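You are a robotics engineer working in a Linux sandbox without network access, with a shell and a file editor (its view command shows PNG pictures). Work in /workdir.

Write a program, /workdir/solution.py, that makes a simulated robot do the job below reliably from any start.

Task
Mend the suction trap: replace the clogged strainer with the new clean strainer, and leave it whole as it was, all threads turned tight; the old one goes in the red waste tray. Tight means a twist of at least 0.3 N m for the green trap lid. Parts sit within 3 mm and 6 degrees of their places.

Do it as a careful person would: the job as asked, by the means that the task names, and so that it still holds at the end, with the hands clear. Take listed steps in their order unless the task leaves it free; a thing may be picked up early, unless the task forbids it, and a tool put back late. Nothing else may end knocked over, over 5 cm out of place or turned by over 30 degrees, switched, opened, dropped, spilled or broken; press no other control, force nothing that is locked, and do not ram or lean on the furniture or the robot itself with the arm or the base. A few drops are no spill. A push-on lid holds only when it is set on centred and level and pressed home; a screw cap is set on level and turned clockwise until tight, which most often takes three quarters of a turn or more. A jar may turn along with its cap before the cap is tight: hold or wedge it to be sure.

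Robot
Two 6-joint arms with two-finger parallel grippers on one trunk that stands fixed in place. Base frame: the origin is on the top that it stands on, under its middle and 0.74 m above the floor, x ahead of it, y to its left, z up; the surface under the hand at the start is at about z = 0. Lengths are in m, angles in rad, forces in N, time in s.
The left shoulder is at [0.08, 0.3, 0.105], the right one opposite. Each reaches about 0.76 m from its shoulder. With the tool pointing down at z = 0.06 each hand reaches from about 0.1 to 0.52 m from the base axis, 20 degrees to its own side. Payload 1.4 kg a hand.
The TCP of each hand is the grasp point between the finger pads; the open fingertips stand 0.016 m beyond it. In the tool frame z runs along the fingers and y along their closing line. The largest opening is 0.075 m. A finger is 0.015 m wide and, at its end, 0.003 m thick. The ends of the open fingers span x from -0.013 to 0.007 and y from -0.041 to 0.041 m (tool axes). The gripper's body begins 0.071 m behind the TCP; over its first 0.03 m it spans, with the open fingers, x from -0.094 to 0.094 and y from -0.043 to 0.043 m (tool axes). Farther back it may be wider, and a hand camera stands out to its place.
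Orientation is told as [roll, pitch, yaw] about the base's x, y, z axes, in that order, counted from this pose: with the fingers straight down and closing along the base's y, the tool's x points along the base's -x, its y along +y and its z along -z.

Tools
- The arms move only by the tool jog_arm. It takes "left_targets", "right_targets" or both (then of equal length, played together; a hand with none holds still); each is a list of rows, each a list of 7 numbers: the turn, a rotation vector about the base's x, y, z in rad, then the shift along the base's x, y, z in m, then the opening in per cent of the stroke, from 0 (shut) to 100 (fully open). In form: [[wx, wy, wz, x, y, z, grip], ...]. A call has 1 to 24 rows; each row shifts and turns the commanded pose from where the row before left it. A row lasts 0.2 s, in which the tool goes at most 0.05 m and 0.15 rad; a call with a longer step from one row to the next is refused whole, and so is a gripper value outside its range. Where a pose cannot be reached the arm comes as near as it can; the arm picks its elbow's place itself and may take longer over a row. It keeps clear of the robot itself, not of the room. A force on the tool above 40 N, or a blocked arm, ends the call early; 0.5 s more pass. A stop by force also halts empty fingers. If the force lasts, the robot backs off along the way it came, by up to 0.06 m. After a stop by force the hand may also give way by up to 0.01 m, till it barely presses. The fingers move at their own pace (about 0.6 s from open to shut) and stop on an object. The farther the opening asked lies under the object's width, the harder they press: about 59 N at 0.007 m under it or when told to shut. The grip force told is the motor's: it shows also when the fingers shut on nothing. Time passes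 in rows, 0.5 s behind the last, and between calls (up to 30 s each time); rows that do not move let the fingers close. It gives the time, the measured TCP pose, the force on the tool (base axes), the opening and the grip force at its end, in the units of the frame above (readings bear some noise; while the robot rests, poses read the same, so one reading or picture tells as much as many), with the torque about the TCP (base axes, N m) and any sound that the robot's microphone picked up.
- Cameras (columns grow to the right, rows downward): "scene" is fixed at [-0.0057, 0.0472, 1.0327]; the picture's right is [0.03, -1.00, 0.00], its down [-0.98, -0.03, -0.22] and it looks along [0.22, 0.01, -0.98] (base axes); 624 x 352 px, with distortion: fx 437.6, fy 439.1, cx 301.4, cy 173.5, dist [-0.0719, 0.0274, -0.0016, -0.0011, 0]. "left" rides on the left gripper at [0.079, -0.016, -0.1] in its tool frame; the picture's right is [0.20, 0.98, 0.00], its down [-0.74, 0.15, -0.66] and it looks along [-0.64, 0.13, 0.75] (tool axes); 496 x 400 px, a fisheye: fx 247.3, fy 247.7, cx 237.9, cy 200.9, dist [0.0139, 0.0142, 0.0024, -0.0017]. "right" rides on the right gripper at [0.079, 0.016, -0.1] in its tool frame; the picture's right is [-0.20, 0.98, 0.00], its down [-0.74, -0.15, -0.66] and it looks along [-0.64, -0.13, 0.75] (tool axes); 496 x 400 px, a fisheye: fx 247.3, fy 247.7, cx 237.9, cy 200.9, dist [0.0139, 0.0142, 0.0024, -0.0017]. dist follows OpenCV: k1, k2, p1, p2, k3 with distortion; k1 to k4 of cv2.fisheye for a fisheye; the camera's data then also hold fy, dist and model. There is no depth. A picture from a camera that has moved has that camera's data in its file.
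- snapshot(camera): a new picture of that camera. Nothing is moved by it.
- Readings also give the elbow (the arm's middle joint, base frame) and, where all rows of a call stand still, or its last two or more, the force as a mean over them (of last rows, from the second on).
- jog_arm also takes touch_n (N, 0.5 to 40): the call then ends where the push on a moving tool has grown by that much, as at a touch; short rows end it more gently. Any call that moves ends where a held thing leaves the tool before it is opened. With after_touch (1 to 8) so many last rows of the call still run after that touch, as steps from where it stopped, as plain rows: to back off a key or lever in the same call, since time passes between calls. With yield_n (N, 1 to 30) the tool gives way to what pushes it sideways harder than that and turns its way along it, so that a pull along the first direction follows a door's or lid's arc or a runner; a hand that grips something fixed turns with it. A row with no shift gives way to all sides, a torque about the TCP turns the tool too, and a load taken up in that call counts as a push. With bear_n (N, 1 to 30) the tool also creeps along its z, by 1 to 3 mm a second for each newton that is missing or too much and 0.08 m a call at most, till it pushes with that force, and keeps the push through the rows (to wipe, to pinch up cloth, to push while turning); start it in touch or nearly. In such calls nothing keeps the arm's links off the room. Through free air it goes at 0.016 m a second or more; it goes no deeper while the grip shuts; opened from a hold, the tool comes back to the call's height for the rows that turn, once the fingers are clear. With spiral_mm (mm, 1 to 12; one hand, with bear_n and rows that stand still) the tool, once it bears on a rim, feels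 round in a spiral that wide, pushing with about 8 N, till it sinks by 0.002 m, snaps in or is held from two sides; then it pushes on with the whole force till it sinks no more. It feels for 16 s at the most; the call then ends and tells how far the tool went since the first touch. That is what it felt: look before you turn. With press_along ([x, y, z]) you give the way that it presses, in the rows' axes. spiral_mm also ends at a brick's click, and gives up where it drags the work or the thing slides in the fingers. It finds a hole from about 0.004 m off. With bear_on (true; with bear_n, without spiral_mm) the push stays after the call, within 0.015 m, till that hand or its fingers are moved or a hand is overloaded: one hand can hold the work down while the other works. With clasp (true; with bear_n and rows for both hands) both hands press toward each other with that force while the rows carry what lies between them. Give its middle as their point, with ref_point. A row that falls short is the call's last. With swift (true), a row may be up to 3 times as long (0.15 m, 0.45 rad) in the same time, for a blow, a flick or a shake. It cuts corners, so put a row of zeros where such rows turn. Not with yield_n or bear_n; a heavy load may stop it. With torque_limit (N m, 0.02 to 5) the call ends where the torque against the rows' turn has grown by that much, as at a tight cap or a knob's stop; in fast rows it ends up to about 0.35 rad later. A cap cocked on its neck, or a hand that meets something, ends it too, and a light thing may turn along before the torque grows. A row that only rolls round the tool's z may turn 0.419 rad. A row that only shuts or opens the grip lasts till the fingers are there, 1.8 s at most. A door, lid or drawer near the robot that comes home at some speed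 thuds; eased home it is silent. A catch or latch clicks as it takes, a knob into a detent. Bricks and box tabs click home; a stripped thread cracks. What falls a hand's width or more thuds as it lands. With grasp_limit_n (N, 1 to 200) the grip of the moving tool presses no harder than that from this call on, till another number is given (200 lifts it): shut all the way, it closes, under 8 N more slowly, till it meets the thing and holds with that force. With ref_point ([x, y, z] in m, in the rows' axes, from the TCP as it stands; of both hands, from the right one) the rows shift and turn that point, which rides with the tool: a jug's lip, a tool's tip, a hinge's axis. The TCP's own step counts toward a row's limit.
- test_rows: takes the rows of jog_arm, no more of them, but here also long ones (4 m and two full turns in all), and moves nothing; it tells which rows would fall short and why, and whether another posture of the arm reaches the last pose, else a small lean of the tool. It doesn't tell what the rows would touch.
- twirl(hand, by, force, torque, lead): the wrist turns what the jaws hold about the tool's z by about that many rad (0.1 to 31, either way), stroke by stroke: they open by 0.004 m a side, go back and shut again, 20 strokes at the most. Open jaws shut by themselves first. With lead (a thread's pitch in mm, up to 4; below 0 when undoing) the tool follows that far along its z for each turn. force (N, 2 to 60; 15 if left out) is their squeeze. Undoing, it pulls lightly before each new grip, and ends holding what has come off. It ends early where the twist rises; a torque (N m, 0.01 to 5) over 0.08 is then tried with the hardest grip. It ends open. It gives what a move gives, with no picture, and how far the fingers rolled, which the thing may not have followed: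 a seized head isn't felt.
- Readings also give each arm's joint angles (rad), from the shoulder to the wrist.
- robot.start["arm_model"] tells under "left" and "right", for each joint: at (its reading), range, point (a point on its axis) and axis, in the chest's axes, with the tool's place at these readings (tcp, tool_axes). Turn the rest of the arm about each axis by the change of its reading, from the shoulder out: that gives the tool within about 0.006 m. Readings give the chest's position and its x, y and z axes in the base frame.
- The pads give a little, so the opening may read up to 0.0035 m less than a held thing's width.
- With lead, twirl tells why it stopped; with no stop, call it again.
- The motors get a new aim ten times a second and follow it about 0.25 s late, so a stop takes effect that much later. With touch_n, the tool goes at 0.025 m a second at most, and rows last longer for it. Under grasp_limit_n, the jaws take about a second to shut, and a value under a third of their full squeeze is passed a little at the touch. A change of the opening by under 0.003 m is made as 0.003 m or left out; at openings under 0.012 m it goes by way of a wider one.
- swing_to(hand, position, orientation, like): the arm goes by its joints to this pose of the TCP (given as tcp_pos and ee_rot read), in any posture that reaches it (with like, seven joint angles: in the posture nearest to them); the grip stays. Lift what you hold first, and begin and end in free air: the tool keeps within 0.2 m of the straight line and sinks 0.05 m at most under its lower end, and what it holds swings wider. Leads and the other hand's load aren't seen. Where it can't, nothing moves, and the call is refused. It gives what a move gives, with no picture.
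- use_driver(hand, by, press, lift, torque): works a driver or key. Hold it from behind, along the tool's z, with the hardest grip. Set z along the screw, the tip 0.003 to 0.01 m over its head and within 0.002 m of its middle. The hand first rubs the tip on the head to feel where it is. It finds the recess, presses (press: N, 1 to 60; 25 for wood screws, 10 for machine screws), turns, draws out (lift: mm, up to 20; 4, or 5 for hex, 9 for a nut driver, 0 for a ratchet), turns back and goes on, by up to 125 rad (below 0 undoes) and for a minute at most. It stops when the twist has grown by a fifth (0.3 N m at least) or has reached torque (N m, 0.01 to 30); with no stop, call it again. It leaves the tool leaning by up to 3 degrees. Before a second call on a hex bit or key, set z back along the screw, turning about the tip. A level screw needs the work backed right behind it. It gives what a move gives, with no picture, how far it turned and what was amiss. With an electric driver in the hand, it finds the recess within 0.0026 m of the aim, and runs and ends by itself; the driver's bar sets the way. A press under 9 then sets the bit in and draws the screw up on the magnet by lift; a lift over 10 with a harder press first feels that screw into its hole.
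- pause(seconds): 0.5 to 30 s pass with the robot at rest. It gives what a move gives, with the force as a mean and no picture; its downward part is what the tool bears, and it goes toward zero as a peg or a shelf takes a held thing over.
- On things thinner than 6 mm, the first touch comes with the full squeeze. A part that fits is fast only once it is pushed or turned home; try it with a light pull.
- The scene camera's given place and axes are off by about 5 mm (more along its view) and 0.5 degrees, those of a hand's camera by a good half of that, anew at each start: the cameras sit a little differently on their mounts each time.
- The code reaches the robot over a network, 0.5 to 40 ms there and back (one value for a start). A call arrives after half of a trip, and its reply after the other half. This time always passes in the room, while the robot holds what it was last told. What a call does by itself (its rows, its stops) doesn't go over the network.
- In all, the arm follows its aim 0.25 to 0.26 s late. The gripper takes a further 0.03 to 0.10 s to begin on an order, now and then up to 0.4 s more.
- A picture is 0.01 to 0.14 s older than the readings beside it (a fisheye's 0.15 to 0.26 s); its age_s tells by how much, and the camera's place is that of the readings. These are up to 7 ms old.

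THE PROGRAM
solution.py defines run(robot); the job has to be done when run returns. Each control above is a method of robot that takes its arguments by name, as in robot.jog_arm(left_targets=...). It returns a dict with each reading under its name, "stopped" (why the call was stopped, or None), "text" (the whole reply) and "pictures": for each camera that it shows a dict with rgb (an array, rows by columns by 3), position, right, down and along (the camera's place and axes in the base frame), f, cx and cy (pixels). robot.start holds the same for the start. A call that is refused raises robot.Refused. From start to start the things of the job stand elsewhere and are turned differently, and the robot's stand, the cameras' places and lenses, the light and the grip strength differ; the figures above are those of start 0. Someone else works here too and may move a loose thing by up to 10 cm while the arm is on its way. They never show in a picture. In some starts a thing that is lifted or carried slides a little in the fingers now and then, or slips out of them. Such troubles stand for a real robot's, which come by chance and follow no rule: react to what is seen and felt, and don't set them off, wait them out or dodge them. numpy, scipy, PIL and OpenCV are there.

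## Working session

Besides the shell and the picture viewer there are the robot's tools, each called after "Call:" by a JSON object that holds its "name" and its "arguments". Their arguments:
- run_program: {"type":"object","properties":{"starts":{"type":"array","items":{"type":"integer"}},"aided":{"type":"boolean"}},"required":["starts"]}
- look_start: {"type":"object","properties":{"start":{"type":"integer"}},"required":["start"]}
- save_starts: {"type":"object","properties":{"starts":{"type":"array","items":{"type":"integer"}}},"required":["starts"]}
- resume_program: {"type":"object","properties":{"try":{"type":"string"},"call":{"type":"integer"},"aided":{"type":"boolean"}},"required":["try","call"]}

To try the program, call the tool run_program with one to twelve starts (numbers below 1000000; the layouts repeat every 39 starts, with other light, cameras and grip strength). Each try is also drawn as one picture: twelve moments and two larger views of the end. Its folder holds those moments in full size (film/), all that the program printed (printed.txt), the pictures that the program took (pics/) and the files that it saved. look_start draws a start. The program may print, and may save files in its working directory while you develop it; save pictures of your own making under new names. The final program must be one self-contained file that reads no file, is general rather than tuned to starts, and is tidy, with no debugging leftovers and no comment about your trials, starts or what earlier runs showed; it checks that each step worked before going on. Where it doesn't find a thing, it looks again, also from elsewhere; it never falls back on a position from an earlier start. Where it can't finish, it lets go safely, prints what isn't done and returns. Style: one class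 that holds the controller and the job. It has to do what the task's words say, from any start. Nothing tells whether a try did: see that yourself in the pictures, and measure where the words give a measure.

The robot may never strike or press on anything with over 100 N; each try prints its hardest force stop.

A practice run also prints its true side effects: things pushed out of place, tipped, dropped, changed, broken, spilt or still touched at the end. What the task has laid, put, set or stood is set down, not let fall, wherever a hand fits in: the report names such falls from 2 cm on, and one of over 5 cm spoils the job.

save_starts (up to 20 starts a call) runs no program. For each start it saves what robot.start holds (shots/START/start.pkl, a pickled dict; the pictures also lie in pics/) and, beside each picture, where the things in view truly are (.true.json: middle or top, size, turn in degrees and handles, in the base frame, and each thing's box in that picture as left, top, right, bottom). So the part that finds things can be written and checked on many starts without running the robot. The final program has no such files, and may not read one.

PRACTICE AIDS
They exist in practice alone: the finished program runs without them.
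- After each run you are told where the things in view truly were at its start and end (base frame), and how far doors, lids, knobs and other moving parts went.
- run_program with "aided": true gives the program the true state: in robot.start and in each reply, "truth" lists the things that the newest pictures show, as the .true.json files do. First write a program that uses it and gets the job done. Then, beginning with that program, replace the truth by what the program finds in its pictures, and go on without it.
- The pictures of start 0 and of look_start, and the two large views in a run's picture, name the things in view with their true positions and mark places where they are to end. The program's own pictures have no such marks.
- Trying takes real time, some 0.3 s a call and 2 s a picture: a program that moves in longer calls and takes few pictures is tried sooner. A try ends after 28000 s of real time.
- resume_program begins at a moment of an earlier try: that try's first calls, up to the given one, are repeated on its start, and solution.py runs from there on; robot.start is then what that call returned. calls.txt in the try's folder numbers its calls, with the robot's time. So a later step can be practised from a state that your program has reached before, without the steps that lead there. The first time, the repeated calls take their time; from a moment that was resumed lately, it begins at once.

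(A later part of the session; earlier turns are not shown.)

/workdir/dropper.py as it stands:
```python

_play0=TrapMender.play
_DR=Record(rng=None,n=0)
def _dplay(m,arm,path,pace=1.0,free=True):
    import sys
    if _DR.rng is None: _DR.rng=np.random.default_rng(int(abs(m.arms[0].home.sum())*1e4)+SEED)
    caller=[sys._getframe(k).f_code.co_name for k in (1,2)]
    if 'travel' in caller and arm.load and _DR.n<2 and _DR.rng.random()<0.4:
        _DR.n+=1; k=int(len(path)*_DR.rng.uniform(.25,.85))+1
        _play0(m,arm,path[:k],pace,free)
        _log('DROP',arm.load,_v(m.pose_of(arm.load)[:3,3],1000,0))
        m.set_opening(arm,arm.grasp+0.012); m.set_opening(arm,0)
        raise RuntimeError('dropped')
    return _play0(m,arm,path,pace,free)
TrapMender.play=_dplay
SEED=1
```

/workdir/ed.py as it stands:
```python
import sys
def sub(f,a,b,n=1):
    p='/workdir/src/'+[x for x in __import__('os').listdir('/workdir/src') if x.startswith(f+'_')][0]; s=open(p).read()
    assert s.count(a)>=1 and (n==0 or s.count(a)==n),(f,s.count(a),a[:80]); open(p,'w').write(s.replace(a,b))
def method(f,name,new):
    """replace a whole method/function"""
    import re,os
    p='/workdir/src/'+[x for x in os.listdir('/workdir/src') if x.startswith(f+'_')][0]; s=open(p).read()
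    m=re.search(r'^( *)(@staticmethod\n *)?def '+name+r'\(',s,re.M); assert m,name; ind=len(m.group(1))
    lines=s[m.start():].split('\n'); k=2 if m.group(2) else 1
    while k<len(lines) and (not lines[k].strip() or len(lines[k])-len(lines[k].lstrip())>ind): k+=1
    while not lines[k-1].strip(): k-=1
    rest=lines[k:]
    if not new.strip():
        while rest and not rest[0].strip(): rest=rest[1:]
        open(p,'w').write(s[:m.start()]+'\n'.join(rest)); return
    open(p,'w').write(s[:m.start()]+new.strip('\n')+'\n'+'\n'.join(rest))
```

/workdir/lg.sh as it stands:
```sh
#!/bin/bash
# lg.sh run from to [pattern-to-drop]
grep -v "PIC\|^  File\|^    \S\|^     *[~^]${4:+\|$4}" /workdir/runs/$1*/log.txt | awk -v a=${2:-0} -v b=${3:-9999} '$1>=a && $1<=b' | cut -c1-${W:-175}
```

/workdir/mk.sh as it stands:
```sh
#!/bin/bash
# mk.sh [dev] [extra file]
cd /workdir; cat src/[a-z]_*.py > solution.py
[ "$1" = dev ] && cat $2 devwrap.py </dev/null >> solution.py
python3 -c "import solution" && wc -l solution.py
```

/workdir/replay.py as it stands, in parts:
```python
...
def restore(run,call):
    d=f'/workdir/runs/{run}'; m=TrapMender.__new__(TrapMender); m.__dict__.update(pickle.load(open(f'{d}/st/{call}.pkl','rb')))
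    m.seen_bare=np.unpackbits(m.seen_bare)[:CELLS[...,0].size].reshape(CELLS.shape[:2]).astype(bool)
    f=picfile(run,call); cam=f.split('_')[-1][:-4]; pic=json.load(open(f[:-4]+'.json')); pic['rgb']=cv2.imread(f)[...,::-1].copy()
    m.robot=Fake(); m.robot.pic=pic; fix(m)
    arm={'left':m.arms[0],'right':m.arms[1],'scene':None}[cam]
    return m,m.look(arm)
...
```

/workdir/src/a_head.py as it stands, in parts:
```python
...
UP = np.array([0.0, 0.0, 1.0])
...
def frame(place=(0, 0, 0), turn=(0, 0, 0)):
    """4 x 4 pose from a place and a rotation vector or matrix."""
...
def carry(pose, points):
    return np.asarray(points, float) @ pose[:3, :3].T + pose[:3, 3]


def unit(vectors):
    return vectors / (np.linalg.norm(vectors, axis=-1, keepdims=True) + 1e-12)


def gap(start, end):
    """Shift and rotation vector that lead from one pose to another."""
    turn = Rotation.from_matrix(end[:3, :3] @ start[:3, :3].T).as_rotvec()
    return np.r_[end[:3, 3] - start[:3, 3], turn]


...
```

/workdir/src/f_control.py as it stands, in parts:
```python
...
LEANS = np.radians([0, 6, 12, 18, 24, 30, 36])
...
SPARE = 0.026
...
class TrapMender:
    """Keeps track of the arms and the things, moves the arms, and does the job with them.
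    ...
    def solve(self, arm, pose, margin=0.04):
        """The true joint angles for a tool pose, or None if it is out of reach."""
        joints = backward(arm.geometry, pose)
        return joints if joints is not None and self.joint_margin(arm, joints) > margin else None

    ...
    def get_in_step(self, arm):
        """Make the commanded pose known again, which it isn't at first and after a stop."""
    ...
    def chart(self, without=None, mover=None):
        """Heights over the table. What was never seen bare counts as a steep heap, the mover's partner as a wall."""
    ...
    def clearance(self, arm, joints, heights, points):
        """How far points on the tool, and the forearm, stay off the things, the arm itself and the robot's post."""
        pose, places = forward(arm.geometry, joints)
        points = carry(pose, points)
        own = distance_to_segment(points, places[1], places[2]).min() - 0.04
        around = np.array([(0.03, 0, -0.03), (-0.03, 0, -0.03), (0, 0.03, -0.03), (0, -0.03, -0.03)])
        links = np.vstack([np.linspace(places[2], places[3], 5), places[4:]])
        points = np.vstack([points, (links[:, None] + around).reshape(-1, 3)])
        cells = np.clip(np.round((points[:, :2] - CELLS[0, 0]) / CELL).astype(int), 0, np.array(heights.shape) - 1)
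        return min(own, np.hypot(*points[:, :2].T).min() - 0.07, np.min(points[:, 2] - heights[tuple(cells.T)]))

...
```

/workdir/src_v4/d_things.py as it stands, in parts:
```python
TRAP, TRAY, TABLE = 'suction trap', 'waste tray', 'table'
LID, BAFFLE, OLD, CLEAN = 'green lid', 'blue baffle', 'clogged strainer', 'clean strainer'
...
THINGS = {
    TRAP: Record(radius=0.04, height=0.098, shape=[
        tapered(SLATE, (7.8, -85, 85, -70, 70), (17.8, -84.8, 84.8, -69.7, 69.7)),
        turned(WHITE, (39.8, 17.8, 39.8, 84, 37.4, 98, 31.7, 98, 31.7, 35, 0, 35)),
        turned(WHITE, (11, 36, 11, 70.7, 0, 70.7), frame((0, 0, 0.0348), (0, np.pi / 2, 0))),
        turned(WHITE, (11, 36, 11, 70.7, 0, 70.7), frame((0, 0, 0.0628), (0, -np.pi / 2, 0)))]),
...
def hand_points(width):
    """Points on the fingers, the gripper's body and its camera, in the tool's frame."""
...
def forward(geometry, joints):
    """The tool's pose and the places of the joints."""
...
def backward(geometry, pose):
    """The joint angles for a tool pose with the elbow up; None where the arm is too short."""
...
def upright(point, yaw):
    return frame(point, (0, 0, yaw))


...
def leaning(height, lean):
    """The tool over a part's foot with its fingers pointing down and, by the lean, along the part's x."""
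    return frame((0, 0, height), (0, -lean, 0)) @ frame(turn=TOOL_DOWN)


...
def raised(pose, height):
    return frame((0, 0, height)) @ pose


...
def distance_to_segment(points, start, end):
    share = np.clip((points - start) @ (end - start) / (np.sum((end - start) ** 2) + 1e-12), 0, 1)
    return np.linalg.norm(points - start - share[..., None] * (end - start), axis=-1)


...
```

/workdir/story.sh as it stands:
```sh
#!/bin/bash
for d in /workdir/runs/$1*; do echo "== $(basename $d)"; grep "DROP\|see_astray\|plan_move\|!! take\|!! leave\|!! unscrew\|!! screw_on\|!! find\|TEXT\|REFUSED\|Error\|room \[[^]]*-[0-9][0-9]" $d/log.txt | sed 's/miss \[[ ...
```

```bash
cd /workdir && cat t32.py | head -30; python3 - <<'EOF'
from ed import *
sub('f',"around = np.array([(0.03, 0, -0.03), (-0.03, 0, -0.03), (0, 0.03, -0.03), (0, -0.03, -0.03)])",
 "around = np.array([(0.042, 0, -0.03), (-0.042, 0, -0.03), (0, 0.042, -0.03), (0, -0.042, -0.03)])")
EOF
sed -i 's/^SEED=.*/SEED=2/' dropper.py; ./mk.sh dev dropper.py
```

```text
import glob,json,numpy as np
for s in range(39):
    T={}
    for f in glob.glob(f'shots/{s}/pics/*.true.json'):
        d=json.load(open(f)); d=d if isinstance(d,list) else d.get('things',d)
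        for t in d:
            if 'centre' in t: T[t['name']]=np.array(t['centre'])
    b=np.array([.06,.3])
    def f(n):
        if n not in T: return '    ?      '
        p=T[n][:2]; return '(%4d %4d r%3d)'%(p[0]*1000,p[1]*1000,1000*np.linalg.norm(p-b))
    print('%2d'%s,f('suction trap'),f('clean strainer'),f('red waste tray'))
1928 solution.py
```

Call:
{"name": "run_program", "arguments": {"starts": [20,22,25,28,30], "aided": true}}

```text
start 20: the program ran to its end; ended at 625 s after 364 calls; force stops 0; side effects: none; picture: runs/031_start20/film.png
truly, at the start (base frame, m): suction trap middle [0.287, 0.35, 0.049], turned -72.0 degrees; clean strainer middle [0.208, 0.523, 0.04], turned -112.0 degrees; green trap lid middle [0.287, 0.35, 0.107], turned -72.0 degrees; red waste tray top [0.295, 0.088, 0.004], turned -123.0 degrees; large steel cassette middle [0.31, -0.36, 0.018], turned -90.0 degrees; large cassette lid middle [0.437, -0.36, 0.125], turned to 112.0 degrees (shut 0.0, open 112.0); blue mirror middle [0.327, -0.137, 0.019], turned -90.0 degrees; black spatula middle [0.295, -0.136, 0.019], turned -90.0 degrees; purple burnisher middle [0.263, -0.132, 0.019], turned -90.0 degrees; green plugger middle [0.359, -0.132, 0.019], turned -90.0 degrees; instrument rest middle [0.31, -0.118, 0.01], turned -90.0 degrees; red scaler middle [0.231, -0.132, 0.019], turned -90.0 degrees; yellow probe middle [0.391, -0.132, 0.019], turned -90.0 degrees; red waste tray middle [0.295, 0.088, 0.014], turned -123.0 degrees; leaflet middle [0.629, 0.419, 0.133], turned -89.0 degrees; leaflet middle [0.624, -0.03, 0.133], turned -90.0 degrees
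truly, at the end (base frame, m): suction trap middle [0.287, 0.35, 0.049], turned -72.0 degrees; green trap lid middle [0.287, 0.35, 0.107], turned -12.0 degrees; clogged strainer middle [0.297, 0.086, 0.044], turned -125.0 degrees; large steel cassette middle [0.31, -0.36, 0.018], turned -90.0 degrees; large cassette lid middle [0.437, -0.36, 0.125], turned to 112.0 degrees (shut 0.0, open 112.0); blue mirror middle [0.327, -0.137, 0.019], turned -90.0 degrees; black spatula middle [0.295, -0.136, 0.019], turned -90.0 degrees; purple burnisher middle [0.263, -0.132, 0.019], turned -90.0 degrees; green plugger middle [0.359, -0.132, 0.019], turned -90.0 degrees; instrument rest middle [0.31, -0.118, 0.01], turned -90.0 degrees; red scaler middle [0.231, -0.132, 0.019], turned -90.0 degrees; yellow probe middle [0.391, -0.132, 0.019], turned -90.0 degrees; red waste tray middle [0.295, 0.088, 0.014], turned -123.0 degrees; leaflet middle [0.629, 0.419, 0.133], turned -89.0 degrees; leaflet middle [0.624, -0.03, 0.133], turned -90.0 degrees
truly, parts that move: large cassette lid turns from 0 (shut) to 112 (open) degrees: 112 at the start, 112 to 112 on the way, 112 at the end
Setback: dropped.
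Setback: dropped.
Setback: the left arm does not reach.
The trap is mended.
calls 364 pics 58 clock 624.8 cpu 72

start 22: the program ran to its end; ended at 1162 s after 487 calls; force stops 0; side effects: sx old was dropped, not set down; picture: runs/031_start22/film.png
truly, at the start (base frame, m): suction trap middle [0.191, 0.052, 0.049], turned -60.0 degrees; clean strainer middle [0.316, 0.273, 0.04], turned 25.0 degrees; green trap lid middle [0.191, 0.052, 0.107], turned -60.0 degrees; red waste tray top [0.265, -0.16, 0.004], turned -58.0 degrees; yellow probe middle [0.391, -0.382, 0.019], turned -90.0 degrees; green plugger middle [0.359, -0.382, 0.019], turned -90.0 degrees; blue mirror middle [0.327, -0.387, 0.019], turned -90.0 degrees; instrument rest middle [0.31, -0.368, 0.01], turned -90.0 degrees; black spatula middle [0.295, -0.386, 0.019], turned -90.0 degrees; purple burnisher middle [0.263, -0.382, 0.019], turned -90.0 degrees; leaflet middle [0.552, 0.165, 0.133], turned -95.0 degrees; red scaler middle [0.231, -0.382, 0.019], turned -90.0 degrees; red waste tray middle [0.265, -0.16, 0.014], turned -58.0 degrees; leaflet middle [0.624, -0.28, 0.133], turned -90.0 degrees; large cassette lid middle [0.437, -0.61, 0.125], turned to 112.0 degrees (shut 0.0, open 112.0); large steel cassette middle [0.31, -0.61, 0.018], turned -90.0 degrees
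truly, at the end (base frame, m): suction trap middle [0.191, 0.052, 0.049], turned -60.0 degrees; clean strainer middle [0.316, 0.273, 0.04], turned 25.0 degrees; blue baffle middle [0.376, 0.003, 0.017], turned -42.0 degrees; green trap lid middle [0.342, 0.128, 0.022], turned -174.0 degrees; clogged strainer middle [0.278, -0.135, 0.034], turned -139.0 degrees; red waste tray top [0.264, -0.159, 0.004], turned -58.0 degrees; purple burnisher middle [0.263, -0.382, 0.019], turned -90.0 degrees; red scaler middle [0.231, -0.382, 0.019], turned -90.0 degrees; black spatula middle [0.295, -0.386, 0.019], turned -90.0 degrees; blue mirror middle [0.327, -0.387, 0.019], turned -90.0 degrees; instrument rest middle [0.31, -0.368, 0.01], turned -90.0 degrees; green plugger middle [0.359, -0.382, 0.019], turned -90.0 degrees; yellow probe middle [0.391, -0.382, 0.019], turned -90.0 degrees; large steel cassette middle [0.31, -0.61, 0.018], turned -90.0 degrees; large cassette lid middle [0.437, -0.61, 0.125], turned to 112.0 degrees (shut 0.0, open 112.0); red waste tray middle [0.264, -0.159, 0.014], turned -58.0 degrees
truly, parts that move: large cassette lid turns from 0 (shut) to 112 (open) degrees: 112 at the start, 112 to 112 on the way, 112 at the end
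Setback: dropped.
Setback: the clogged strainer is not to be seen.
Setback: the clogged strainer is not to be seen.
Setback: the clogged strainer is not to be seen.
Setback: the clogged strainer is not to be seen.
Setback: the clogged strainer is not to be seen.
Setback: the clogged strainer is not to be seen.
Setback: the clogged strainer is not to be seen.
Not done: the clogged strainer is not in its place in the waste tray.
Not done: the clean strainer is not in its place in the suction trap.
Not done: the blue baffle is not in its place in the suction trap.
Not done: the green lid is not in its place in the suction trap.
Not done: the lid is not turned tight on the mended trap.
calls 487 pics 162 clock 1161.8 cpu 189

start 25: the program ran to its end; ended at 1244 s after 482 calls; force stops 0; side effects: sx old was dropped, not set down; picture: runs/031_start25/film.png
truly, at the start (base frame, m): suction trap middle [0.206, 0.042, 0.049], turned -68.0 degrees; clean strainer middle [0.351, 0.302, 0.04], turned 36.0 degrees; green trap lid middle [0.206, 0.042, 0.107], turned -68.0 degrees; yellow probe middle [0.391, -0.382, 0.019], turned -90.0 degrees; green plugger middle [0.359, -0.382, 0.019], turned -90.0 degrees; blue mirror middle [0.327, -0.387, 0.019], turned -90.0 degrees; instrument rest middle [0.31, -0.368, 0.01], turned -90.0 degrees; black spatula middle [0.295, -0.386, 0.019], turned -90.0 degrees; purple burnisher middle [0.263, -0.382, 0.019], turned -90.0 degrees; red scaler middle [0.231, -0.382, 0.019], turned -90.0 degrees; leaflet middle [0.624, -0.28, 0.133], turned -90.0 degrees; leaflet middle [0.624, 0.168, 0.133], turned -88.0 degrees; red waste tray middle [0.213, -0.15, 0.014], turned -87.0 degrees; large cassette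 lid middle [0.437, -0.61, 0.125], turned to 112.0 degrees (shut 0.0, open 112.0); large steel cassette middle [0.31, -0.61, 0.018], turned -90.0 degrees
truly, at the end (base frame, m): suction trap middle [0.206, 0.042, 0.049], turned -68.0 degrees; clean strainer middle [0.351, 0.302, 0.04], turned 36.0 degrees; red waste tray top [0.214, -0.157, 0.004], turned -88.0 degrees; purple burnisher middle [0.263, -0.382, 0.019], turned -90.0 degrees; red scaler middle [0.231, -0.382, 0.019], turned -90.0 degrees; black spatula middle [0.295, -0.386, 0.019], turned -90.0 degrees; blue mirror middle [0.327, -0.387, 0.019], turned -90.0 degrees; instrument rest middle [0.31, -0.368, 0.01], turned -90.0 degrees; green plugger middle [0.359, -0.382, 0.019], turned -90.0 degrees; yellow probe middle [0.391, -0.382, 0.019], turned -90.0 degrees; large steel cassette middle [0.31, -0.61, 0.018], turned -90.0 degrees; large cassette lid middle [0.437, -0.61, 0.125], turned to 112.0 degrees (shut 0.0, open 112.0); red waste tray middle [0.214, -0.157, 0.014], turned -88.0 degrees; leaflet middle [0.624, -0.28, 0.133], turned -90.0 degrees; leaflet middle [0.624, 0.168, 0.133], turned -88.0 degrees
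truly, parts that move: large cassette lid turns from 0 (shut) to 112 (open) degrees: 112 at the start, 112 to 112 on the way, 112 at the end
Setback: dropped.
Setback: dropped.
Setback: the clogged strainer is not to be seen.
Setback: the clogged strainer is not to be seen.
Setback: the clogged strainer is not to be seen.
Setback: the clogged strainer is not to be seen.
Setback: the clogged strainer is not to be seen.
Setback: the clogged strainer is not to be seen.
Not done: the clogged strainer is not in its place in the waste tray.
Not done: the clean strainer is not in its place in the suction trap.
Not done: the blue baffle is not in its place in the suction trap.
Not done: the green lid is not in its place in the suction trap.
Not done: the lid is not turned tight on the mended trap.
calls 482 pics 126 clock 1244.0 cpu 138

start 28: the program ran to its end; ended at 2 s after 4 calls; force stops 0; side effects: none; picture: runs/031_start28/film.png
truly, at the start (base frame, m): suction trap middle [0.158, 0.003, 0.049], turned -114.0 degrees; clean strainer middle [0.214, 0.2, 0.04], turned -111.0 degrees; green trap lid middle [0.158, 0.003, 0.107], turned -114.0 degrees; red waste tray top [0.319, -0.188, 0.004], turned -100.0 degrees; leaflet middle [0.574, -0.33, 0.133], turned -90.0 degrees; red waste tray middle [0.319, -0.188, 0.014], turned -100.0 degrees; yellow probe middle [0.341, -0.432, 0.019], turned -90.0 degrees; green plugger middle [0.309, -0.432, 0.019], turned -90.0 degrees; leaflet middle [0.53, 0.131, 0.133], turned -90.0 degrees; blue mirror middle [0.277, -0.437, 0.019], turned -90.0 degrees; instrument rest middle [0.26, -0.418, 0.01], turned -90.0 degrees; black spatula middle [0.245, -0.436, 0.019], turned -90.0 degrees;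 purple burnisher middle [0.213, -0.432, 0.019], turned -90.0 degrees; red scaler middle [0.181, -0.432, 0.019], turned -90.0 degrees; large cassette lid middle [0.387, -0.66, 0.125], turned to 112.0 degrees (shut 0.0, open 112.0); large steel cassette middle [0.26, -0.66, 0.018], turned -90.0 degrees
truly, at the end (base frame, m): suction trap middle [0.158, 0.003, 0.049], turned -114.0 degrees; clean strainer middle [0.214, 0.2, 0.04], turned -111.0 degrees; green trap lid middle [0.158, 0.003, 0.107], turned -114.0 degrees; red waste tray top [0.319, -0.188, 0.004], turned -100.0 degrees; leaflet middle [0.574, -0.33, 0.133], turned -90.0 degrees; red waste tray middle [0.319, -0.188, 0.014], turned -100.0 degrees; yellow probe middle [0.341, -0.432, 0.019], turned -90.0 degrees; green plugger middle [0.309, -0.432, 0.019], turned -90.0 degrees; leaflet middle [0.53, 0.131, 0.133], turned -90.0 degrees; blue mirror middle [0.277, -0.437, 0.019], turned -90.0 degrees; instrument rest middle [0.26, -0.418, 0.01], turned -90.0 degrees; black spatula middle [0.245, -0.436, 0.019], turned -90.0 degrees; purple burnisher middle [0.213, -0.432, 0.019], turned -90.0 degrees; red scaler middle [0.181, -0.432, 0.019], turned -90.0 degrees; large cassette lid middle [0.387, -0.66, 0.125], turned to 112.0 degrees (shut 0.0, open 112.0); large steel cassette middle [0.26, -0.66, 0.018], turned -90.0 degrees
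truly, parts that move: large cassette lid turns from 0 (shut) to 112 (open) degrees: 112 at the start, 112 to 112 on the way, 112 at the end
Setback: there is no room to turn the lid.
Setback: there is no room to turn the lid.
Setback: there is no room to turn the lid.
Setback: there is no room to turn the lid.
Setback: there is no room to turn the lid.
Setback: there is no room to turn the lid.
Setback: there is no room to turn the lid.
Setback: there is no room to turn the lid.
Setback: there is no room to turn the lid.
Not done: the clogged strainer is not in its place in the waste tray.
Not done: the clean strainer is not in its place in the suction trap.
Not done: the lid is not turned tight on the mended trap.
calls 4 pics 4 clock 0 cpu 3

start 30: the program ran to its end; ended at 692 s after 427 calls; force stops 0; side effects: none; picture: runs/031_start30/film.png
truly, at the start (base frame, m): suction trap middle [0.219, 0.025, 0.049], turned -89.0 degrees; clean strainer middle [0.213, 0.198, 0.04], turned -111.0 degrees; green trap lid middle [0.219, 0.025, 0.107], turned -89.0 degrees; red waste tray top [0.25, -0.178, 0.004], turned -66.0 degrees; yellow probe middle [0.391, -0.382, 0.019], turned -90.0 degrees; green plugger middle [0.359, -0.382, 0.019], turned -90.0 degrees; blue mirror middle [0.327, -0.387, 0.019], turned -90.0 degrees; instrument rest middle [0.31, -0.368, 0.01], turned -90.0 degrees; black spatula middle [0.295, -0.386, 0.019], turned -90.0 degrees; purple burnisher middle [0.263, -0.382, 0.019], turned -90.0 degrees; red scaler middle [0.231, -0.382, 0.019], turned -90.0 degrees; red waste tray middle [0.25, -0.178, 0.014], turned -66.0 degrees; leaflet middle [0.624, -0.28, 0.133], turned -90.0 degrees; leaflet middle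 [0.662, 0.181, 0.133], turned -91.0 degrees; large cassette lid middle [0.437, -0.61, 0.125], turned to 112.0 degrees (shut 0.0, open 112.0); large steel cassette middle [0.31, -0.61, 0.018], turned -90.0 degrees
truly, at the end (base frame, m): suction trap middle [0.219, 0.025, 0.049], turned -89.0 degrees; green trap lid middle [0.219, 0.025, 0.107], turned -49.0 degrees; clogged strainer middle [0.252, -0.186, 0.044], turned -84.0 degrees; red waste tray top [0.25, -0.178, 0.004], turned -66.0 degrees; purple burnisher middle [0.263, -0.382, 0.019], turned -90.0 degrees; red scaler middle [0.231, -0.382, 0.019], turned -90.0 degrees; black spatula middle [0.295, -0.386, 0.019], turned -90.0 degrees; blue mirror middle [0.327, -0.387, 0.019], turned -90.0 degrees; instrument rest middle [0.31, -0.368, 0.01], turned -90.0 degrees; green plugger middle [0.359, -0.382, 0.019], turned -90.0 degrees; yellow probe middle [0.391, -0.382, 0.019], turned -90.0 degrees; large steel cassette middle [0.31, -0.61, 0.018], turned -90.0 degrees; large cassette lid middle [0.437, -0.61, 0.125], turned to 112.0 degrees (shut 0.0, open 112.0); red waste tray middle [0.25, -0.178, 0.014], turned -66.0 degrees; leaflet middle [0.624, -0.28, 0.133], turned -90.0 degrees
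truly, parts that move: large cassette lid turns from 0 (shut) to 112 (open) degrees: 112 at the start, 112 to 112 on the way, 112 at the end
Setback: the clean strainer is elsewhere than planned.
Setback: dropped.
Setback: dropped.
The trap is mended.
calls 427 pics 69 clock 692.2 cpu 28
```

```bash
cd /workdir && ./story.sh 031_start22 | head -8; ./story.sh 031_start25 | head -12; ./story.sh 031_start20 | grep -v "rest 0 cost [01]\."; grep -n "reach" runs/031_start20/log.txt | head -5; python3 t32.py | awk '{print}' | head -40
```

```text
== 031_start22
70  P w 0.044 lean 12 rest 0 cost 0.88 table [345 125 0]
95  P w 0.022 lean 6 rest 0 cost 0.87 table [380 0 0]
115  P w 0.014 lean 30 rest 0 cost 0.52 waste tray [272 -163 4]
135  DROP clogged strainer [261 -123 83]
137  !! leave dropped
144  see_astray clogged strainer False -
150  see_astray clogged strainer False -
== 031_start25
81  P w 0.044 lean 6 rest 0 cost 0.82 table [365 100 0]
103  P w 0.022 lean 6 rest 0 cost 0.88 table [295 210 0]
115  DROP blue baffle [261 143 107]
116  TEXT None ['heard: thud']
117  !! leave dropped
121  see_astray blue baffle True at [261 141 11] tilt 23.8 tt 25
121  P w 0.014 lean 24 rest 0 cost 0.66 waste tray [213 -153 4]
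135  DROP clogged strainer [218 -5 121]
137  !! leave dropped
140  see_astray clogged strainer False -
147  see_astray clogged strainer False -
== 031_start20
89  DROP green lid [400 392 108]
90  TEXT None ['heard: thud']
91  !! leave dropped
95  see_astray green lid True at [392 410 2] tilt 0.0 tt 0
107  DROP blue baffle [365 277 121]
108  TEXT None ['heard: thud']
109  !! leave dropped
113  see_astray blue baffle True at [368 264 25] tilt 120.9 tt 20
168  P w 0.06 lean 125 rest 121 cost 13.37 table [460 250 0]
174  !! take the arm does not reach
200: 174  316.5   !! take the left arm does not reach
201: 174  316.5  !! move the left arm does not reach
 0 ( 194   50 r283) ( 321  261 r263) ( 352 -165 r549)
 1 ( 284  406 r247) (  63  480 r180)     ?      
 2 ( 171    4 r316) ( 289  245 r235) ( 242 -240 r569)
 3 ( 401  464 r378) ( 215  453 r217) ( 280  222 r233)
 4 ( 307  423 r275) ( 308  640 r420)     ?      
 5 ( 185   76 r256) ( 287  261 r230) ( 212 -154 r478)
 6 ( 201   73 r267) ( 242  267 r184) ( 201 -163 r483)
 7 ( 373   42 r405) ( 319  222 r270) ( 165 -107 r420)
 8 ( 345   40 r385) ( 108   71 r233) ( 207 -156 r479)
 9 ( 390   83 r394) ( 240  106 r264) ( 174  -64 r381)
10 ( 330  432 r300) ( 168  473 r203) ( 226  217 r185)
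11 ( 160   21 r296) ( 236  214 r195) ( 256 -218 r553)
12 ( 263   42 r328) (  46  157 r143) ( 259 -147 r489)
13 ( 272  380 r226) ( 288  581 r361)     ?      
14 ( 404  321 r344) ( 366  512 r372) ( 220   90 r264)
15 ( 188   52 r279) ( 304  258 r247) ( 404  -55 r494)
16 ( 236  431 r219) ( 265  625 r384) ( 277  225 r229)
17 ( 355  315 r295) ( 159  444 r174) ( 305   62 r341)
18 ( 309  398 r267) ( 129  531 r241) ( 243  184 r216)
19 ( 207   92 r254) ( 350  107 r348) ( 324 -121 r496)
20 ( 287  350 r232) ( 208  523 r267) ( 295   88 r316)
21 ( 341   86 r353) ( 289  234 r238) ( 260 -175 r515)
22 ( 191   52 r280) ( 316  273 r257) ( 265 -160 r503)
23 ( 271  296 r211) ( 178  531 r259) ( 159   83 r238)
24 ( 164  -11 r327) ( 398  125 r380) ( 340    3 r408)
25 ( 206   42 r296) ( 351  302 r291) ( 213 -150 r475)
26 ( 390   52 r412) ( 135   19 r290) ( 265 -179 r521)
27 ( 342   25 r393) ( 441  212 r391) ( 149  -66 r376)
28 ( 158    3 r312) ( 214  200 r183) ( 319 -188 r552)
29 ( 332   41 r375) ( 224  212 r186) ( 304 -167 r526)
30 ( 219   25 r317) ( 213  198 r183) ( 250 -178 r514)
31 ( 217   59 r287) ( 325  268 r266) ( 197 -153 r473)
32 ( 180   43 r283) ( 416   -2 r466) ( 340 -169 r546)
33 ( 178   84 r246) ( 321   53 r359) ( 239 -118 r454)
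34 ( 306  102 r315) ( 387  274 r328) ( 270 -183 r526)
35 ( 318   11 r387) ( 346  179 r310) ( 132 -100 r406)
36 ( 194  123 r222) ( 263  302 r203) ( 210 -123 r448)
37 ( 379   49 r405) ( 284  228 r235) ( 169 -109 r423)
38 ( 245    5 r348) ( 173  196 r153) ( 191 -193 r510)
```

```bash
cd /workdir && cat > t41.py <<'EOF'
from replay import *
import src_dummy if False else None
EOF
cat > t41.py <<'EOF'
from replay import *
m,v=restore('031_start28',3)
print({k:np.round(p[:3,3]*1000) for k,p in m.standing.items()})
part=THINGS[LID]; points=hand_points(part.handle+SPARE); points=points[points[:,2]<-0.02]
foot=m.standing[TRAP][:3,3]+part.seat*UP; heights=m.chart(LID)
for arm in m.arms:
  yaws=np.arctan2(*(foot-arm.geometry.points[0])[1::-1])+np.radians(np.arange(-90,91,15))
  for lean in LEANS[:5]:
    out=[]
    for yaw in yaws:
        low=upright(foot,yaw)@leaning(part.grip,lean); j=m.solve(arm,raised(low,0.016),0.07)
        if j is None: out.append('     --    '); continue
        pose,places=forward(arm.geometry,j); links=np.vstack([np.linspace(places[2],places[3],5),places[4:]])
        out.append('%3.0f/%3.0f/%3.0f'%(1000*m.clearance(arm,j,heights,points),1000*np.hypot(*carry(pose,points)[:,:2].T).min(),1000*np.hypot(*links[:,:2].T).min()))
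    print(arm.side[0],'%2.0f'%np.degrees(lean),*out)
EOF
python3 t41.py
```

```text
{'suction trap': array([142.,  16.,   0.]), 'clean strainer': array([194., 217.,   0.]), 'waste tray': array([ 308., -174.,    0.])}
l  0 -23/ 47/ 99 -33/ 37/104 -26/ 44/111 -11/ 59/116   6/ 76/123  14/ 84/131  13/ 83/141  18/ 88/150   0/ 70/158 -27/ 43/166 -44/ 26/172 -35/ 35/177 -35/ 35/180
l  6 -15/ 55/113 -25/ 45/116 -23/ 47/121  -9/ 61/127   5/ 75/132  13/ 83/137  12/ 82/142  15/ 85/148   0/ 70/153 -27/ 43/157 -54/ 16/161 -45/ 25/164 -44/ 26/166
l 12  -6/ 64/127 -17/ 53/128 -18/ 52/131  -6/ 64/134   4/ 74/138  13/ 83/139  11/ 81/142  12/ 82/144   1/ 71/146 -25/ 45/147 -59/ 11/149 -52/ 18/150 -50/ 20/151
l 18   3/ 73/141  -7/ 63/141 -11/ 59/142  -3/ 67/142   4/ 74/142  12/ 82/142  11/ 81/141  10/ 80/139   1/ 71/136 -25/ 45/134 -59/ 11/133 -56/ 14/132 -53/ 17/133
l 24  14/ 84/155   3/ 73/155  -3/ 67/153   1/ 71/151   5/ 75/148  13/ 83/144  11/ 81/141   7/ 77/137   0/ 70/130 -26/ 44/124 -55/ 15/118 -56/ 14/115 -53/ 17/116
r  0 -44/ 26/169 -35/ 35/168 -34/ 36/165 -43/ 27/159 -20/ 50/152   5/ 75/144  16/ 86/136  13/ 83/127   6/ 82/118  -3/ 71/109 -13/ 57/102 -30/ 40/ 98 -31/ 39/ 98
r  6 -53/ 17/155 -44/ 26/154 -43/ 27/151 -50/ 20/148 -19/ 51/144   6/ 76/139  14/ 84/133  12/ 82/128  11/ 81/123   1/ 71/118 -11/ 59/115 -25/ 45/113 -23/ 47/112
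r 12 -58/ 12/140 -51/ 19/140 -49/ 21/140 -52/ 18/139 -19/ 51/137   7/ 77/136  11/ 81/134  12/ 82/133  11/ 81/131   1/ 71/129  -8/ 62/128 -19/ 51/127 -14/ 56/127
r 18 -57/ 13/126 -55/ 15/127 -52/ 18/130 -50/ 20/130 -20/ 50/131   6/ 76/132   9/ 79/134  12/ 82/137  12/ 82/139   2/ 72/142  -5/ 65/142 -11/ 59/141  -4/ 66/141
r 24 -53/ 17/111 -54/ 16/114 -52/ 18/113 -47/ 23/115 -20/ 50/120   2/ 72/127   7/ 77/133  13/ 83/139  13/ 83/145   3/ 73/148  -1/ 69/151  -3/ 67/153   6/ 76/155
```

```bash
cd /workdir && grep -n "= 1$\|post" src_v3/f_control.py | head; cat > extra.py <<'EOF'

def run(robot):
    import pickle
    m=TrapMender(robot); arm=m.arms[0]; out=[]
    m.get_in_step(arm)
    start=arm.command
    for z in (0.125,0.05):
      for az in (0.1,0.9):
        for lean in (0.0,0.3):
          for turn in np.radians([-90,-60,-30,0,30,60,90]):
            d=np.array([np.cos(az),np.sin(az),0]); rad=np.arctan2(*(0.15*d-arm.geometry.points[0])[1::-1])
            poses=[upright(r*d,rad+turn)@leaning(z,lean) for r in np.arange(0.22,0.0,-0.01)]
            rows=[gap(a,b) for a,b in zip([start]+poses,poses)]
            try: r=robot.test_rows(left_targets=[[*map(float,w[3:]),*map(float,w[:3]),100.] for w in rows])
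            except robot.Refused as e: r={'text':'REF '+str(e)}
            out.append((z,az,lean,turn,poses,r['text']))
    pickle.dump((out,arm.geometry),open('rows.pkl','wb'))
EOF
./mk.sh dev extra.py
```

```text
209:        heights[np.linalg.norm(CELLS, axis=2) < 0.05] = 1
218:                    heights[distance_to_segment(CELLS, start[:2], end[:2]) < 0.06] = 1
409:            arm.mounted += 1
1929 solution.py
```

Call:
{"name": "run_program", "arguments": {"starts": [28], "aided": true}}

```text
start 28: the program ran to its end; ended at 3 s after 57 calls; force stops 0; side effects: none; picture: runs/032_start28/film.png
truly, at the start (base frame, m): suction trap middle [0.158, 0.003, 0.049], turned -114.0 degrees; clean strainer middle [0.214, 0.2, 0.04], turned -111.0 degrees; green trap lid middle [0.158, 0.003, 0.107], turned -114.0 degrees; red waste tray top [0.319, -0.188, 0.004], turned -100.0 degrees; leaflet middle [0.574, -0.33, 0.133], turned -90.0 degrees; red waste tray middle [0.319, -0.188, 0.014], turned -100.0 degrees; yellow probe middle [0.341, -0.432, 0.019], turned -90.0 degrees; green plugger middle [0.309, -0.432, 0.019], turned -90.0 degrees; leaflet middle [0.53, 0.131, 0.133], turned -90.0 degrees; blue mirror middle [0.277, -0.437, 0.019], turned -90.0 degrees; instrument rest middle [0.26, -0.418, 0.01], turned -90.0 degrees; black spatula middle [0.245, -0.436, 0.019], turned -90.0 degrees; purple burnisher middle [0.213, -0.432, 0.019], turned -90.0 degrees; red scaler middle [0.181, -0.432, 0.019], turned -90.0 degrees; large cassette lid middle [0.387, -0.66, 0.125], turned to 112.0 degrees (shut 0.0, open 112.0); large steel cassette middle [0.26, -0.66, 0.018], turned -90.0 degrees
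truly, at the end (base frame, m): suction trap middle [0.158, 0.003, 0.049], turned -114.0 degrees; clean strainer middle [0.214, 0.2, 0.04], turned -111.0 degrees; green trap lid middle [0.158, 0.003, 0.107], turned -114.0 degrees; red waste tray top [0.319, -0.188, 0.004], turned -100.0 degrees; leaflet middle [0.574, -0.33, 0.133], turned -90.0 degrees; red waste tray middle [0.319, -0.188, 0.014], turned -100.0 degrees; yellow probe middle [0.341, -0.432, 0.019], turned -90.0 degrees; green plugger middle [0.309, -0.432, 0.019], turned -90.0 degrees; leaflet middle [0.53, 0.131, 0.133], turned -90.0 degrees; blue mirror middle [0.277, -0.437, 0.019], turned -90.0 degrees; instrument rest middle [0.26, -0.418, 0.01], turned -90.0 degrees; black spatula middle [0.245, -0.436, 0.019], turned -90.0 degrees; purple burnisher middle [0.213, -0.432, 0.019], turned -90.0 degrees; red scaler middle [0.181, -0.432, 0.019], turned -90.0 degrees; large cassette lid middle [0.387, -0.66, 0.125], turned to 112.0 degrees (shut 0.0, open 112.0); large steel cassette middle [0.26, -0.66, 0.018], turned -90.0 degrees
truly, parts that move: large cassette lid turns from 0 (shut) to 112 (open) degrees: 112 at the start, 112 to 112 on the way, 112 at the end
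calls 57 pics 0 clock 1.2 cpu 0
```

```bash
cd /workdir && cat > t42.py <<'EOF'
from replay import *
out,geo=pickle.load(open('runs/032_start28/rows.pkl','rb'))
for k in (3,10): print(out[k][:4],out[k][5][:900],'\n')
EOF
python3 t42.py
```

```text
(0.125, 0.1, 0.0, np.float64(0.0)) left hand would fall short: row 18, 19, 20, 21, 22 (row 18: the arm would meet the robot's body; short by 0.009 m and 0.0 rad; no clear posture reaches the last pose from here) 

(0.125, 0.1, 0.3, np.float64(0.0)) left hand would fall short: row 18, 19, 20, 21, 22 (row 18: the arm would meet the robot's body; short by 0.01 m and 0.0 rad; no clear posture reaches the last pose from here) 
```

```bash
cd /workdir && cat > t42.py <<'EOF'
from replay import *
import re
out,geo=pickle.load(open('runs/032_start28/rows.pkl','rb'))
H=hand_points(0.075); nf=24; nb=32
for z,az,lean,turn,poses,text in out:
    g=re.search(r'row (\d+): ([^;]*); short by ([\d.]+)',text)
    if not g: print(z,az,lean,round(np.degrees(turn)),text[:80]); continue
    k=int(g[1])-1; pose=poses[k]; j=backward(geo,pose)
    if 'body' not in g[2] or j is None: print(z,az,lean,round(np.degrees(turn)),k,g[2][:40]); continue
    pose=frame(unit(pose[:3,3]*[1,1,0])*float(g[3]))@pose; j=backward(geo,pose)
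    p,pl=forward(geo,j); P=carry(p,H); r=1000*np.hypot(*P[:,:2].T)
    fore=np.linspace(pl[2],pl[3],9)
    print(z,az,lean,'%4d'%round(np.degrees(turn)),'tcp %3.0f fing %3.0f body %3.0f cam %3.0f'%(1000*np.hypot(*p[:2,3]),r[:24].min(),r[24:56].min(),r[56:].min()),'fore %3.0f'%(1000*np.hypot(*fore[:,:2].T).min()),np.round(1000*np.hypot(*pl[3:,:2].T)))
EOF
python3 t42.py; grep -h "out of reach\|TEXT" runs/027_start29/log.txt | head -3 | cut -c1-260
```

```text
0.125 0.1 0.0  -90 tcp  87 fing  49 body   9 cam 136 fore  45 [45. 61. 45.]
0.125 0.1 0.0  -60 tcp  94 fing   5 body  16 cam 122 fore  64 [68. 90. 68.]
0.125 0.1 0.0  -30 tcp  59 fing  13 body   9 cam  70 fore  50 [61. 90. 62.]
0.125 0.1 0.0    0 tcp  59 fing   7 body   8 cam  42 fore  71 [ 80. 105.  80.]
0.125 0.1 0.0 30 every row is in reach
0.125 0.1 0.0   60 tcp  74 fing  67 body  61 cam  22 fore 114 [117. 130. 117.]
0.125 0.1 0.0 90 every row is in reach
0.125 0.1 0.3  -90 tcp  55 fing  45 body   7 cam 130 fore  63 [63. 69. 52.]
0.125 0.1 0.3  -60 tcp  79 fing  15 body   3 cam 135 fore  87 [87. 90. 77.]
0.125 0.1 0.3  -30 tcp  59 fing   8 body   9 cam  96 fore  69 [69. 65. 58.]
0.125 0.1 0.3    0 tcp  60 fing  10 body   9 cam  66 fore  67 [67. 63. 61.]
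0.125 0.1 0.3   30 tcp  35 fing  23 body  12 cam  54 fore  38 [38. 40. 37.]
0.125 0.1 0.3   60 tcp 111 fing  89 body  65 cam   5 fore 104 [104. 112. 114.]
0.125 0.1 0.3 90 21 joint 6 at its end (1 is at the shoulder
0.125 0.9 0.0  -90 tcp 111 fing  21 body  25 cam 138 fore  83 [83. 45. 83.]
0.125 0.9 0.0  -60 tcp  91 fing  50 body   5 cam 140 fore  49 [49. 18. 49.]
0.125 0.9 0.0  -30 tcp 110 fing  47 body  18 cam 154 fore  70 [70. 53. 70.]
0.125 0.9 0.0    0 tcp  71 fing  19 body  14 cam  98 fore  53 [53. 58. 53.]
0.125 0.9 0.0   30 tcp  62 fing  16 body  17 cam  65 fore  69 [69. 72. 69.]
0.125 0.9 0.0   60 tcp  55 fing  14 body   8 cam  35 fore  81 [81. 79. 81.]
0.125 0.9 0.0   90 tcp  82 fing  56 body  52 cam  18 fore 119 [119. 106. 119.]
0.125 0.9 0.3 -90 0 joint 4 at its end (1 is at the shoulder
0.125 0.9 0.3  -60 tcp  61 fing  48 body   6 cam 136 fore  81 [81. 43. 58.]
0.125 0.9 0.3  -30 tcp  85 fing  48 body  16 cam 157 fore 109 [109.  65.  82.]
0.125 0.9 0.3    0 tcp  65 fing  14 body   7 cam 119 fore  89 [89. 41. 63.]
0.125 0.9 0.3   30 tcp  61 fing   2 body  13 cam  90 fore  77 [77. 33. 60.]
0.125 0.9 0.3   60 tcp  54 fing  10 body   9 cam  60 fore  57 [57. 23. 55.]
0.125 0.9 0.3   90 tcp  80 fing  40 body  18 cam  20 fore  70 [70. 46. 83.]
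0.05 0.1 0.0  -90 tcp 113 fing  60 body  18 cam 162 fore  70 [70. 83. 70.]
0.05 0.1 0.0  -60 tcp 130 fing  40 body  37 cam 154 fore  96 [101. 120. 101.]
0.05 0.1 0.0  -30 tcp 100 fing  33 body  45 cam  98 fore  87 [ 96. 118.  96.]
0.05 0.1 0.0    0 tcp  98 fing  37 body  47 cam  64 fore 105 [115. 137. 115.]
0.05 0.1 0.0   30 tcp  85 fing  51 body  48 cam  24 fore 112 [119. 138. 119.]
0.05 0.1 0.0   60 tcp 100 fing  90 body  86 cam  13 fore 138 [142. 157. 142.]
0.05 0.1 0.0   90 tcp  56 fing  57 body  45 cam  12 fore  99 [ 99. 105. 100.]
0.05 0.1 0.3  -90 tcp  81 fing  56 body  11 cam 156 fore  88 [88. 96. 78.]
0.05 0.1 0.3  -60 tcp 105 fing  32 body  22 cam 157 fore 111 [111. 118. 103.]
0.05 0.1 0.3  -30 tcp  99 fing  36 body  44 cam 120 fore 104 [104. 107.  98.]
0.05 0.1 0.3    0 tcp  98 fing  34 body  47 cam  79 fore 100 [100. 102.  99.]
0.05 0.1 0.3   30 tcp  85 fing  35 body  20 cam  30 fore  84 [84. 86. 87.]
0.05 0.1 0.3   60 tcp 136 fing 110 body  87 cam   9 fore 128 [128. 139. 139.]
0.05 0.1 0.3   90 tcp  55 fing  56 body  13 cam  25 fore  48 [48. 59. 58.]
0.05 0.9 0.0  -90 tcp 127 fing  37 body  34 cam 152 fore  98 [98. 61. 98.]
0.05 0.9 0.0  -60 tcp 109 fing  58 body  14 cam 158 fore  66 [66. 35. 66.]
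0.05 0.9 0.0  -30 tcp 121 fing  54 body  23 cam 165 fore  81 [81. 62. 81.]
0.05 0.9 0.0    0 tcp 237 fing 147 body 143 cam 248 fore 211 [211. 206. 211.]
0.05 0.9 0.0   30 tcp  99 fing  37 body  47 cam  90 fore 100 [100.  95. 100.]
0.05 0.9 0.0   60 tcp  96 fing  38 body  46 cam  54 fore 118 [118. 110. 118.]
0.05 0.9 0.0   90 tcp  82 fing  56 body  52 cam  18 fore 119 [119. 106. 119.]
0.05 0.9 0.3  -90 tcp 108 fing  35 body  25 cam 160 fore 115 [115.  90. 105.]
0.05 0.9 0.3  -60 tcp  79 fing  56 body   9 cam 154 fore  98 [98. 60. 76.]
0.05 0.9 0.3  -30 tcp  95 fing  53 body  25 cam 166 fore 119 [119.  75.  92.]
0.05 0.9 0.3    0 tcp 279 fing 201 body 197 cam 310 fore 283 [283. 289. 277.]
0.05 0.9 0.3   30 tcp 298 fing 231 body 242 cam 286 fore 295 [296. 308. 297.]
0.05 0.9 0.3   60 tcp  96 fing  31 body  41 cam  68 fore 100 [100.  64.  97.]
0.05 0.9 0.3   90 tcp  79 fing  40 body  17 cam  20 fore  69 [69. 45. 82.]
 195  326.9   TEXT None ["left hand out of reach, approached as far as the arm can: row 1 (row 1: the arm would meet the robot's body; short by 0.008 m and 0.035 rad)"]
 196  327.7   TEXT None ["left hand out of reach, approached as far as the arm can: row 1 (row 1: the arm would meet the robot's body; short by 0.008 m and 0.035 rad)"]
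 197  328.6   TEXT None ["left hand out of reach, approached as far as the arm can: row 2 (row 2: the arm would meet the robot's body; short by 0.004 m and 0.017 rad)"]
```

```bash
cd /workdir && W=150 ./lg.sh 027_start29 180 197 | grep "plan_move\|travel\|sink\|see_load"; cat > t43.py <<'EOF'
from replay import *
import glob,re
H=hand_points(0.075)
def rep(geo,j):
    p,pl=forward(geo,j); P=carry(p,H); b=geo.points[0]
    k=np.argmin(np.hypot(*P[:,:2].T)); q=np.argmin(np.hypot(*(P-b)[:,:2].T))
    print(np.round(j,2),'tcp',np.round(p[:3,3]*1000),'nearest post',np.round(P[k]*1000),'nearest base %.0f z %.0f'%(1000*np.hypot(*(P[q]-b)[:2]),1000*P[q,2]),'upper %.0f'%(1000*distance_to_segment(P,pl[1],pl[2]).min()),'wrist',np.round(pl[3:]*1000).astype(int).tolist())
for c in sorted(int(os.path.basename(x)[:-4]) for x in glob.glob('runs/027_start29/st/*.pkl')):
    if 190<c<204:
        a=pickle.load(open(f'runs/027_start29/st/{c}.pkl','rb'))['arms'][0]; print(c,end=' '); rep(a.nominal,a.joints)
out,geo=pickle.load(open('runs/032_start28/rows.pkl','rb'))
print(geo.points[:3])
for z,az,lean,turn,poses,text in out:
    g=re.search(r'row (\d+): ([^;]*); short by ([\d.]+)',text)
    if g and 'body' in g[2] and int(g[1])<3: print(text[:70]); rep(geo,backward(geo,poses[0]))
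EOF
python3 t43.py
```

```text
 183  308.9  travel left to [268 101 170] miss [-1.1 1.2 -2.4 9.4 8.1 3.0] room [96.0 82.1 82.1]
 184  308.9  plan_move left w 0.06 lean -70 rest 17 cost 11.65 table [140 115 0]
 187  318.4   travel left to [135 78 104] miss [-0.5 -1.7 2.5 -5.0 7.1 -4.1] room [83.4 42.0 42.0]
191 [ 0.91 -0.09  2.34  0.6   0.81  0.07] tcp [114.  41.  62.] nearest post [77. 22. 77.] nearest base 114 z 85 upper 97 wrist [[198, 123, 259], [234, 76, 200], [196, 86, 164]]
194 [ 1.02 -0.04  2.4   0.4   0.87  0.26] tcp [97. 20. 42.] nearest post [61. -2. 56.] nearest base 126 z 70 upper 113 wrist [[178, 108, 238], [212, 53, 184], [178, 64, 144]]
203 [ 1.   -0.11  2.28  0.6   0.88  0.26] tcp [103.  22.  81.] nearest post [68. -0. 96.] nearest base 125 z 113 upper 107 wrist [[183, 110, 279], [218, 57, 224], [184, 67, 184]]
[[0.06   0.3002 0.064 ]
 [0.08   0.3001 0.1049]
 [0.08   0.3001 0.3689]]
left hand would fall short: row 1, 2, 3, 4, 12, 13, 14, 15, 16, 17, 18
[ 1.11 -0.28  2.36  1.06  1.57 -0.28] tcp [137. 172.  50.] nearest post [104.  71. 121.] nearest base 32 z 160 upper 27 wrist [[145, 129, 290], [162, 94, 216], [145, 129, 181]]
left hand would fall short: row 1, 2, 3, 4, 5, 6, 7, 8, 9, 10, 11, 12,
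[ 1.01 -0.6   2.53  0.93  1.46 -0.36] tcp [137. 172.  50.] nearest post [100.  96. 146.] nearest base 13 z 123 upper 11 wrist [[125, 197, 293], [156, 147, 233], [137, 169, 188]]
left hand would fall short: row 1, 2, 3, 4, 5, 6, 7, 8, 9, 10, 11, 12,
[ 1.04 -0.6   2.53  0.92  1.62  0.16] tcp [137. 172.  50.] nearest post [120.  96. 120.] nearest base 18 z 123 upper 17 wrist [[121, 196, 293], [151, 145, 233], [139, 170, 188]]
```

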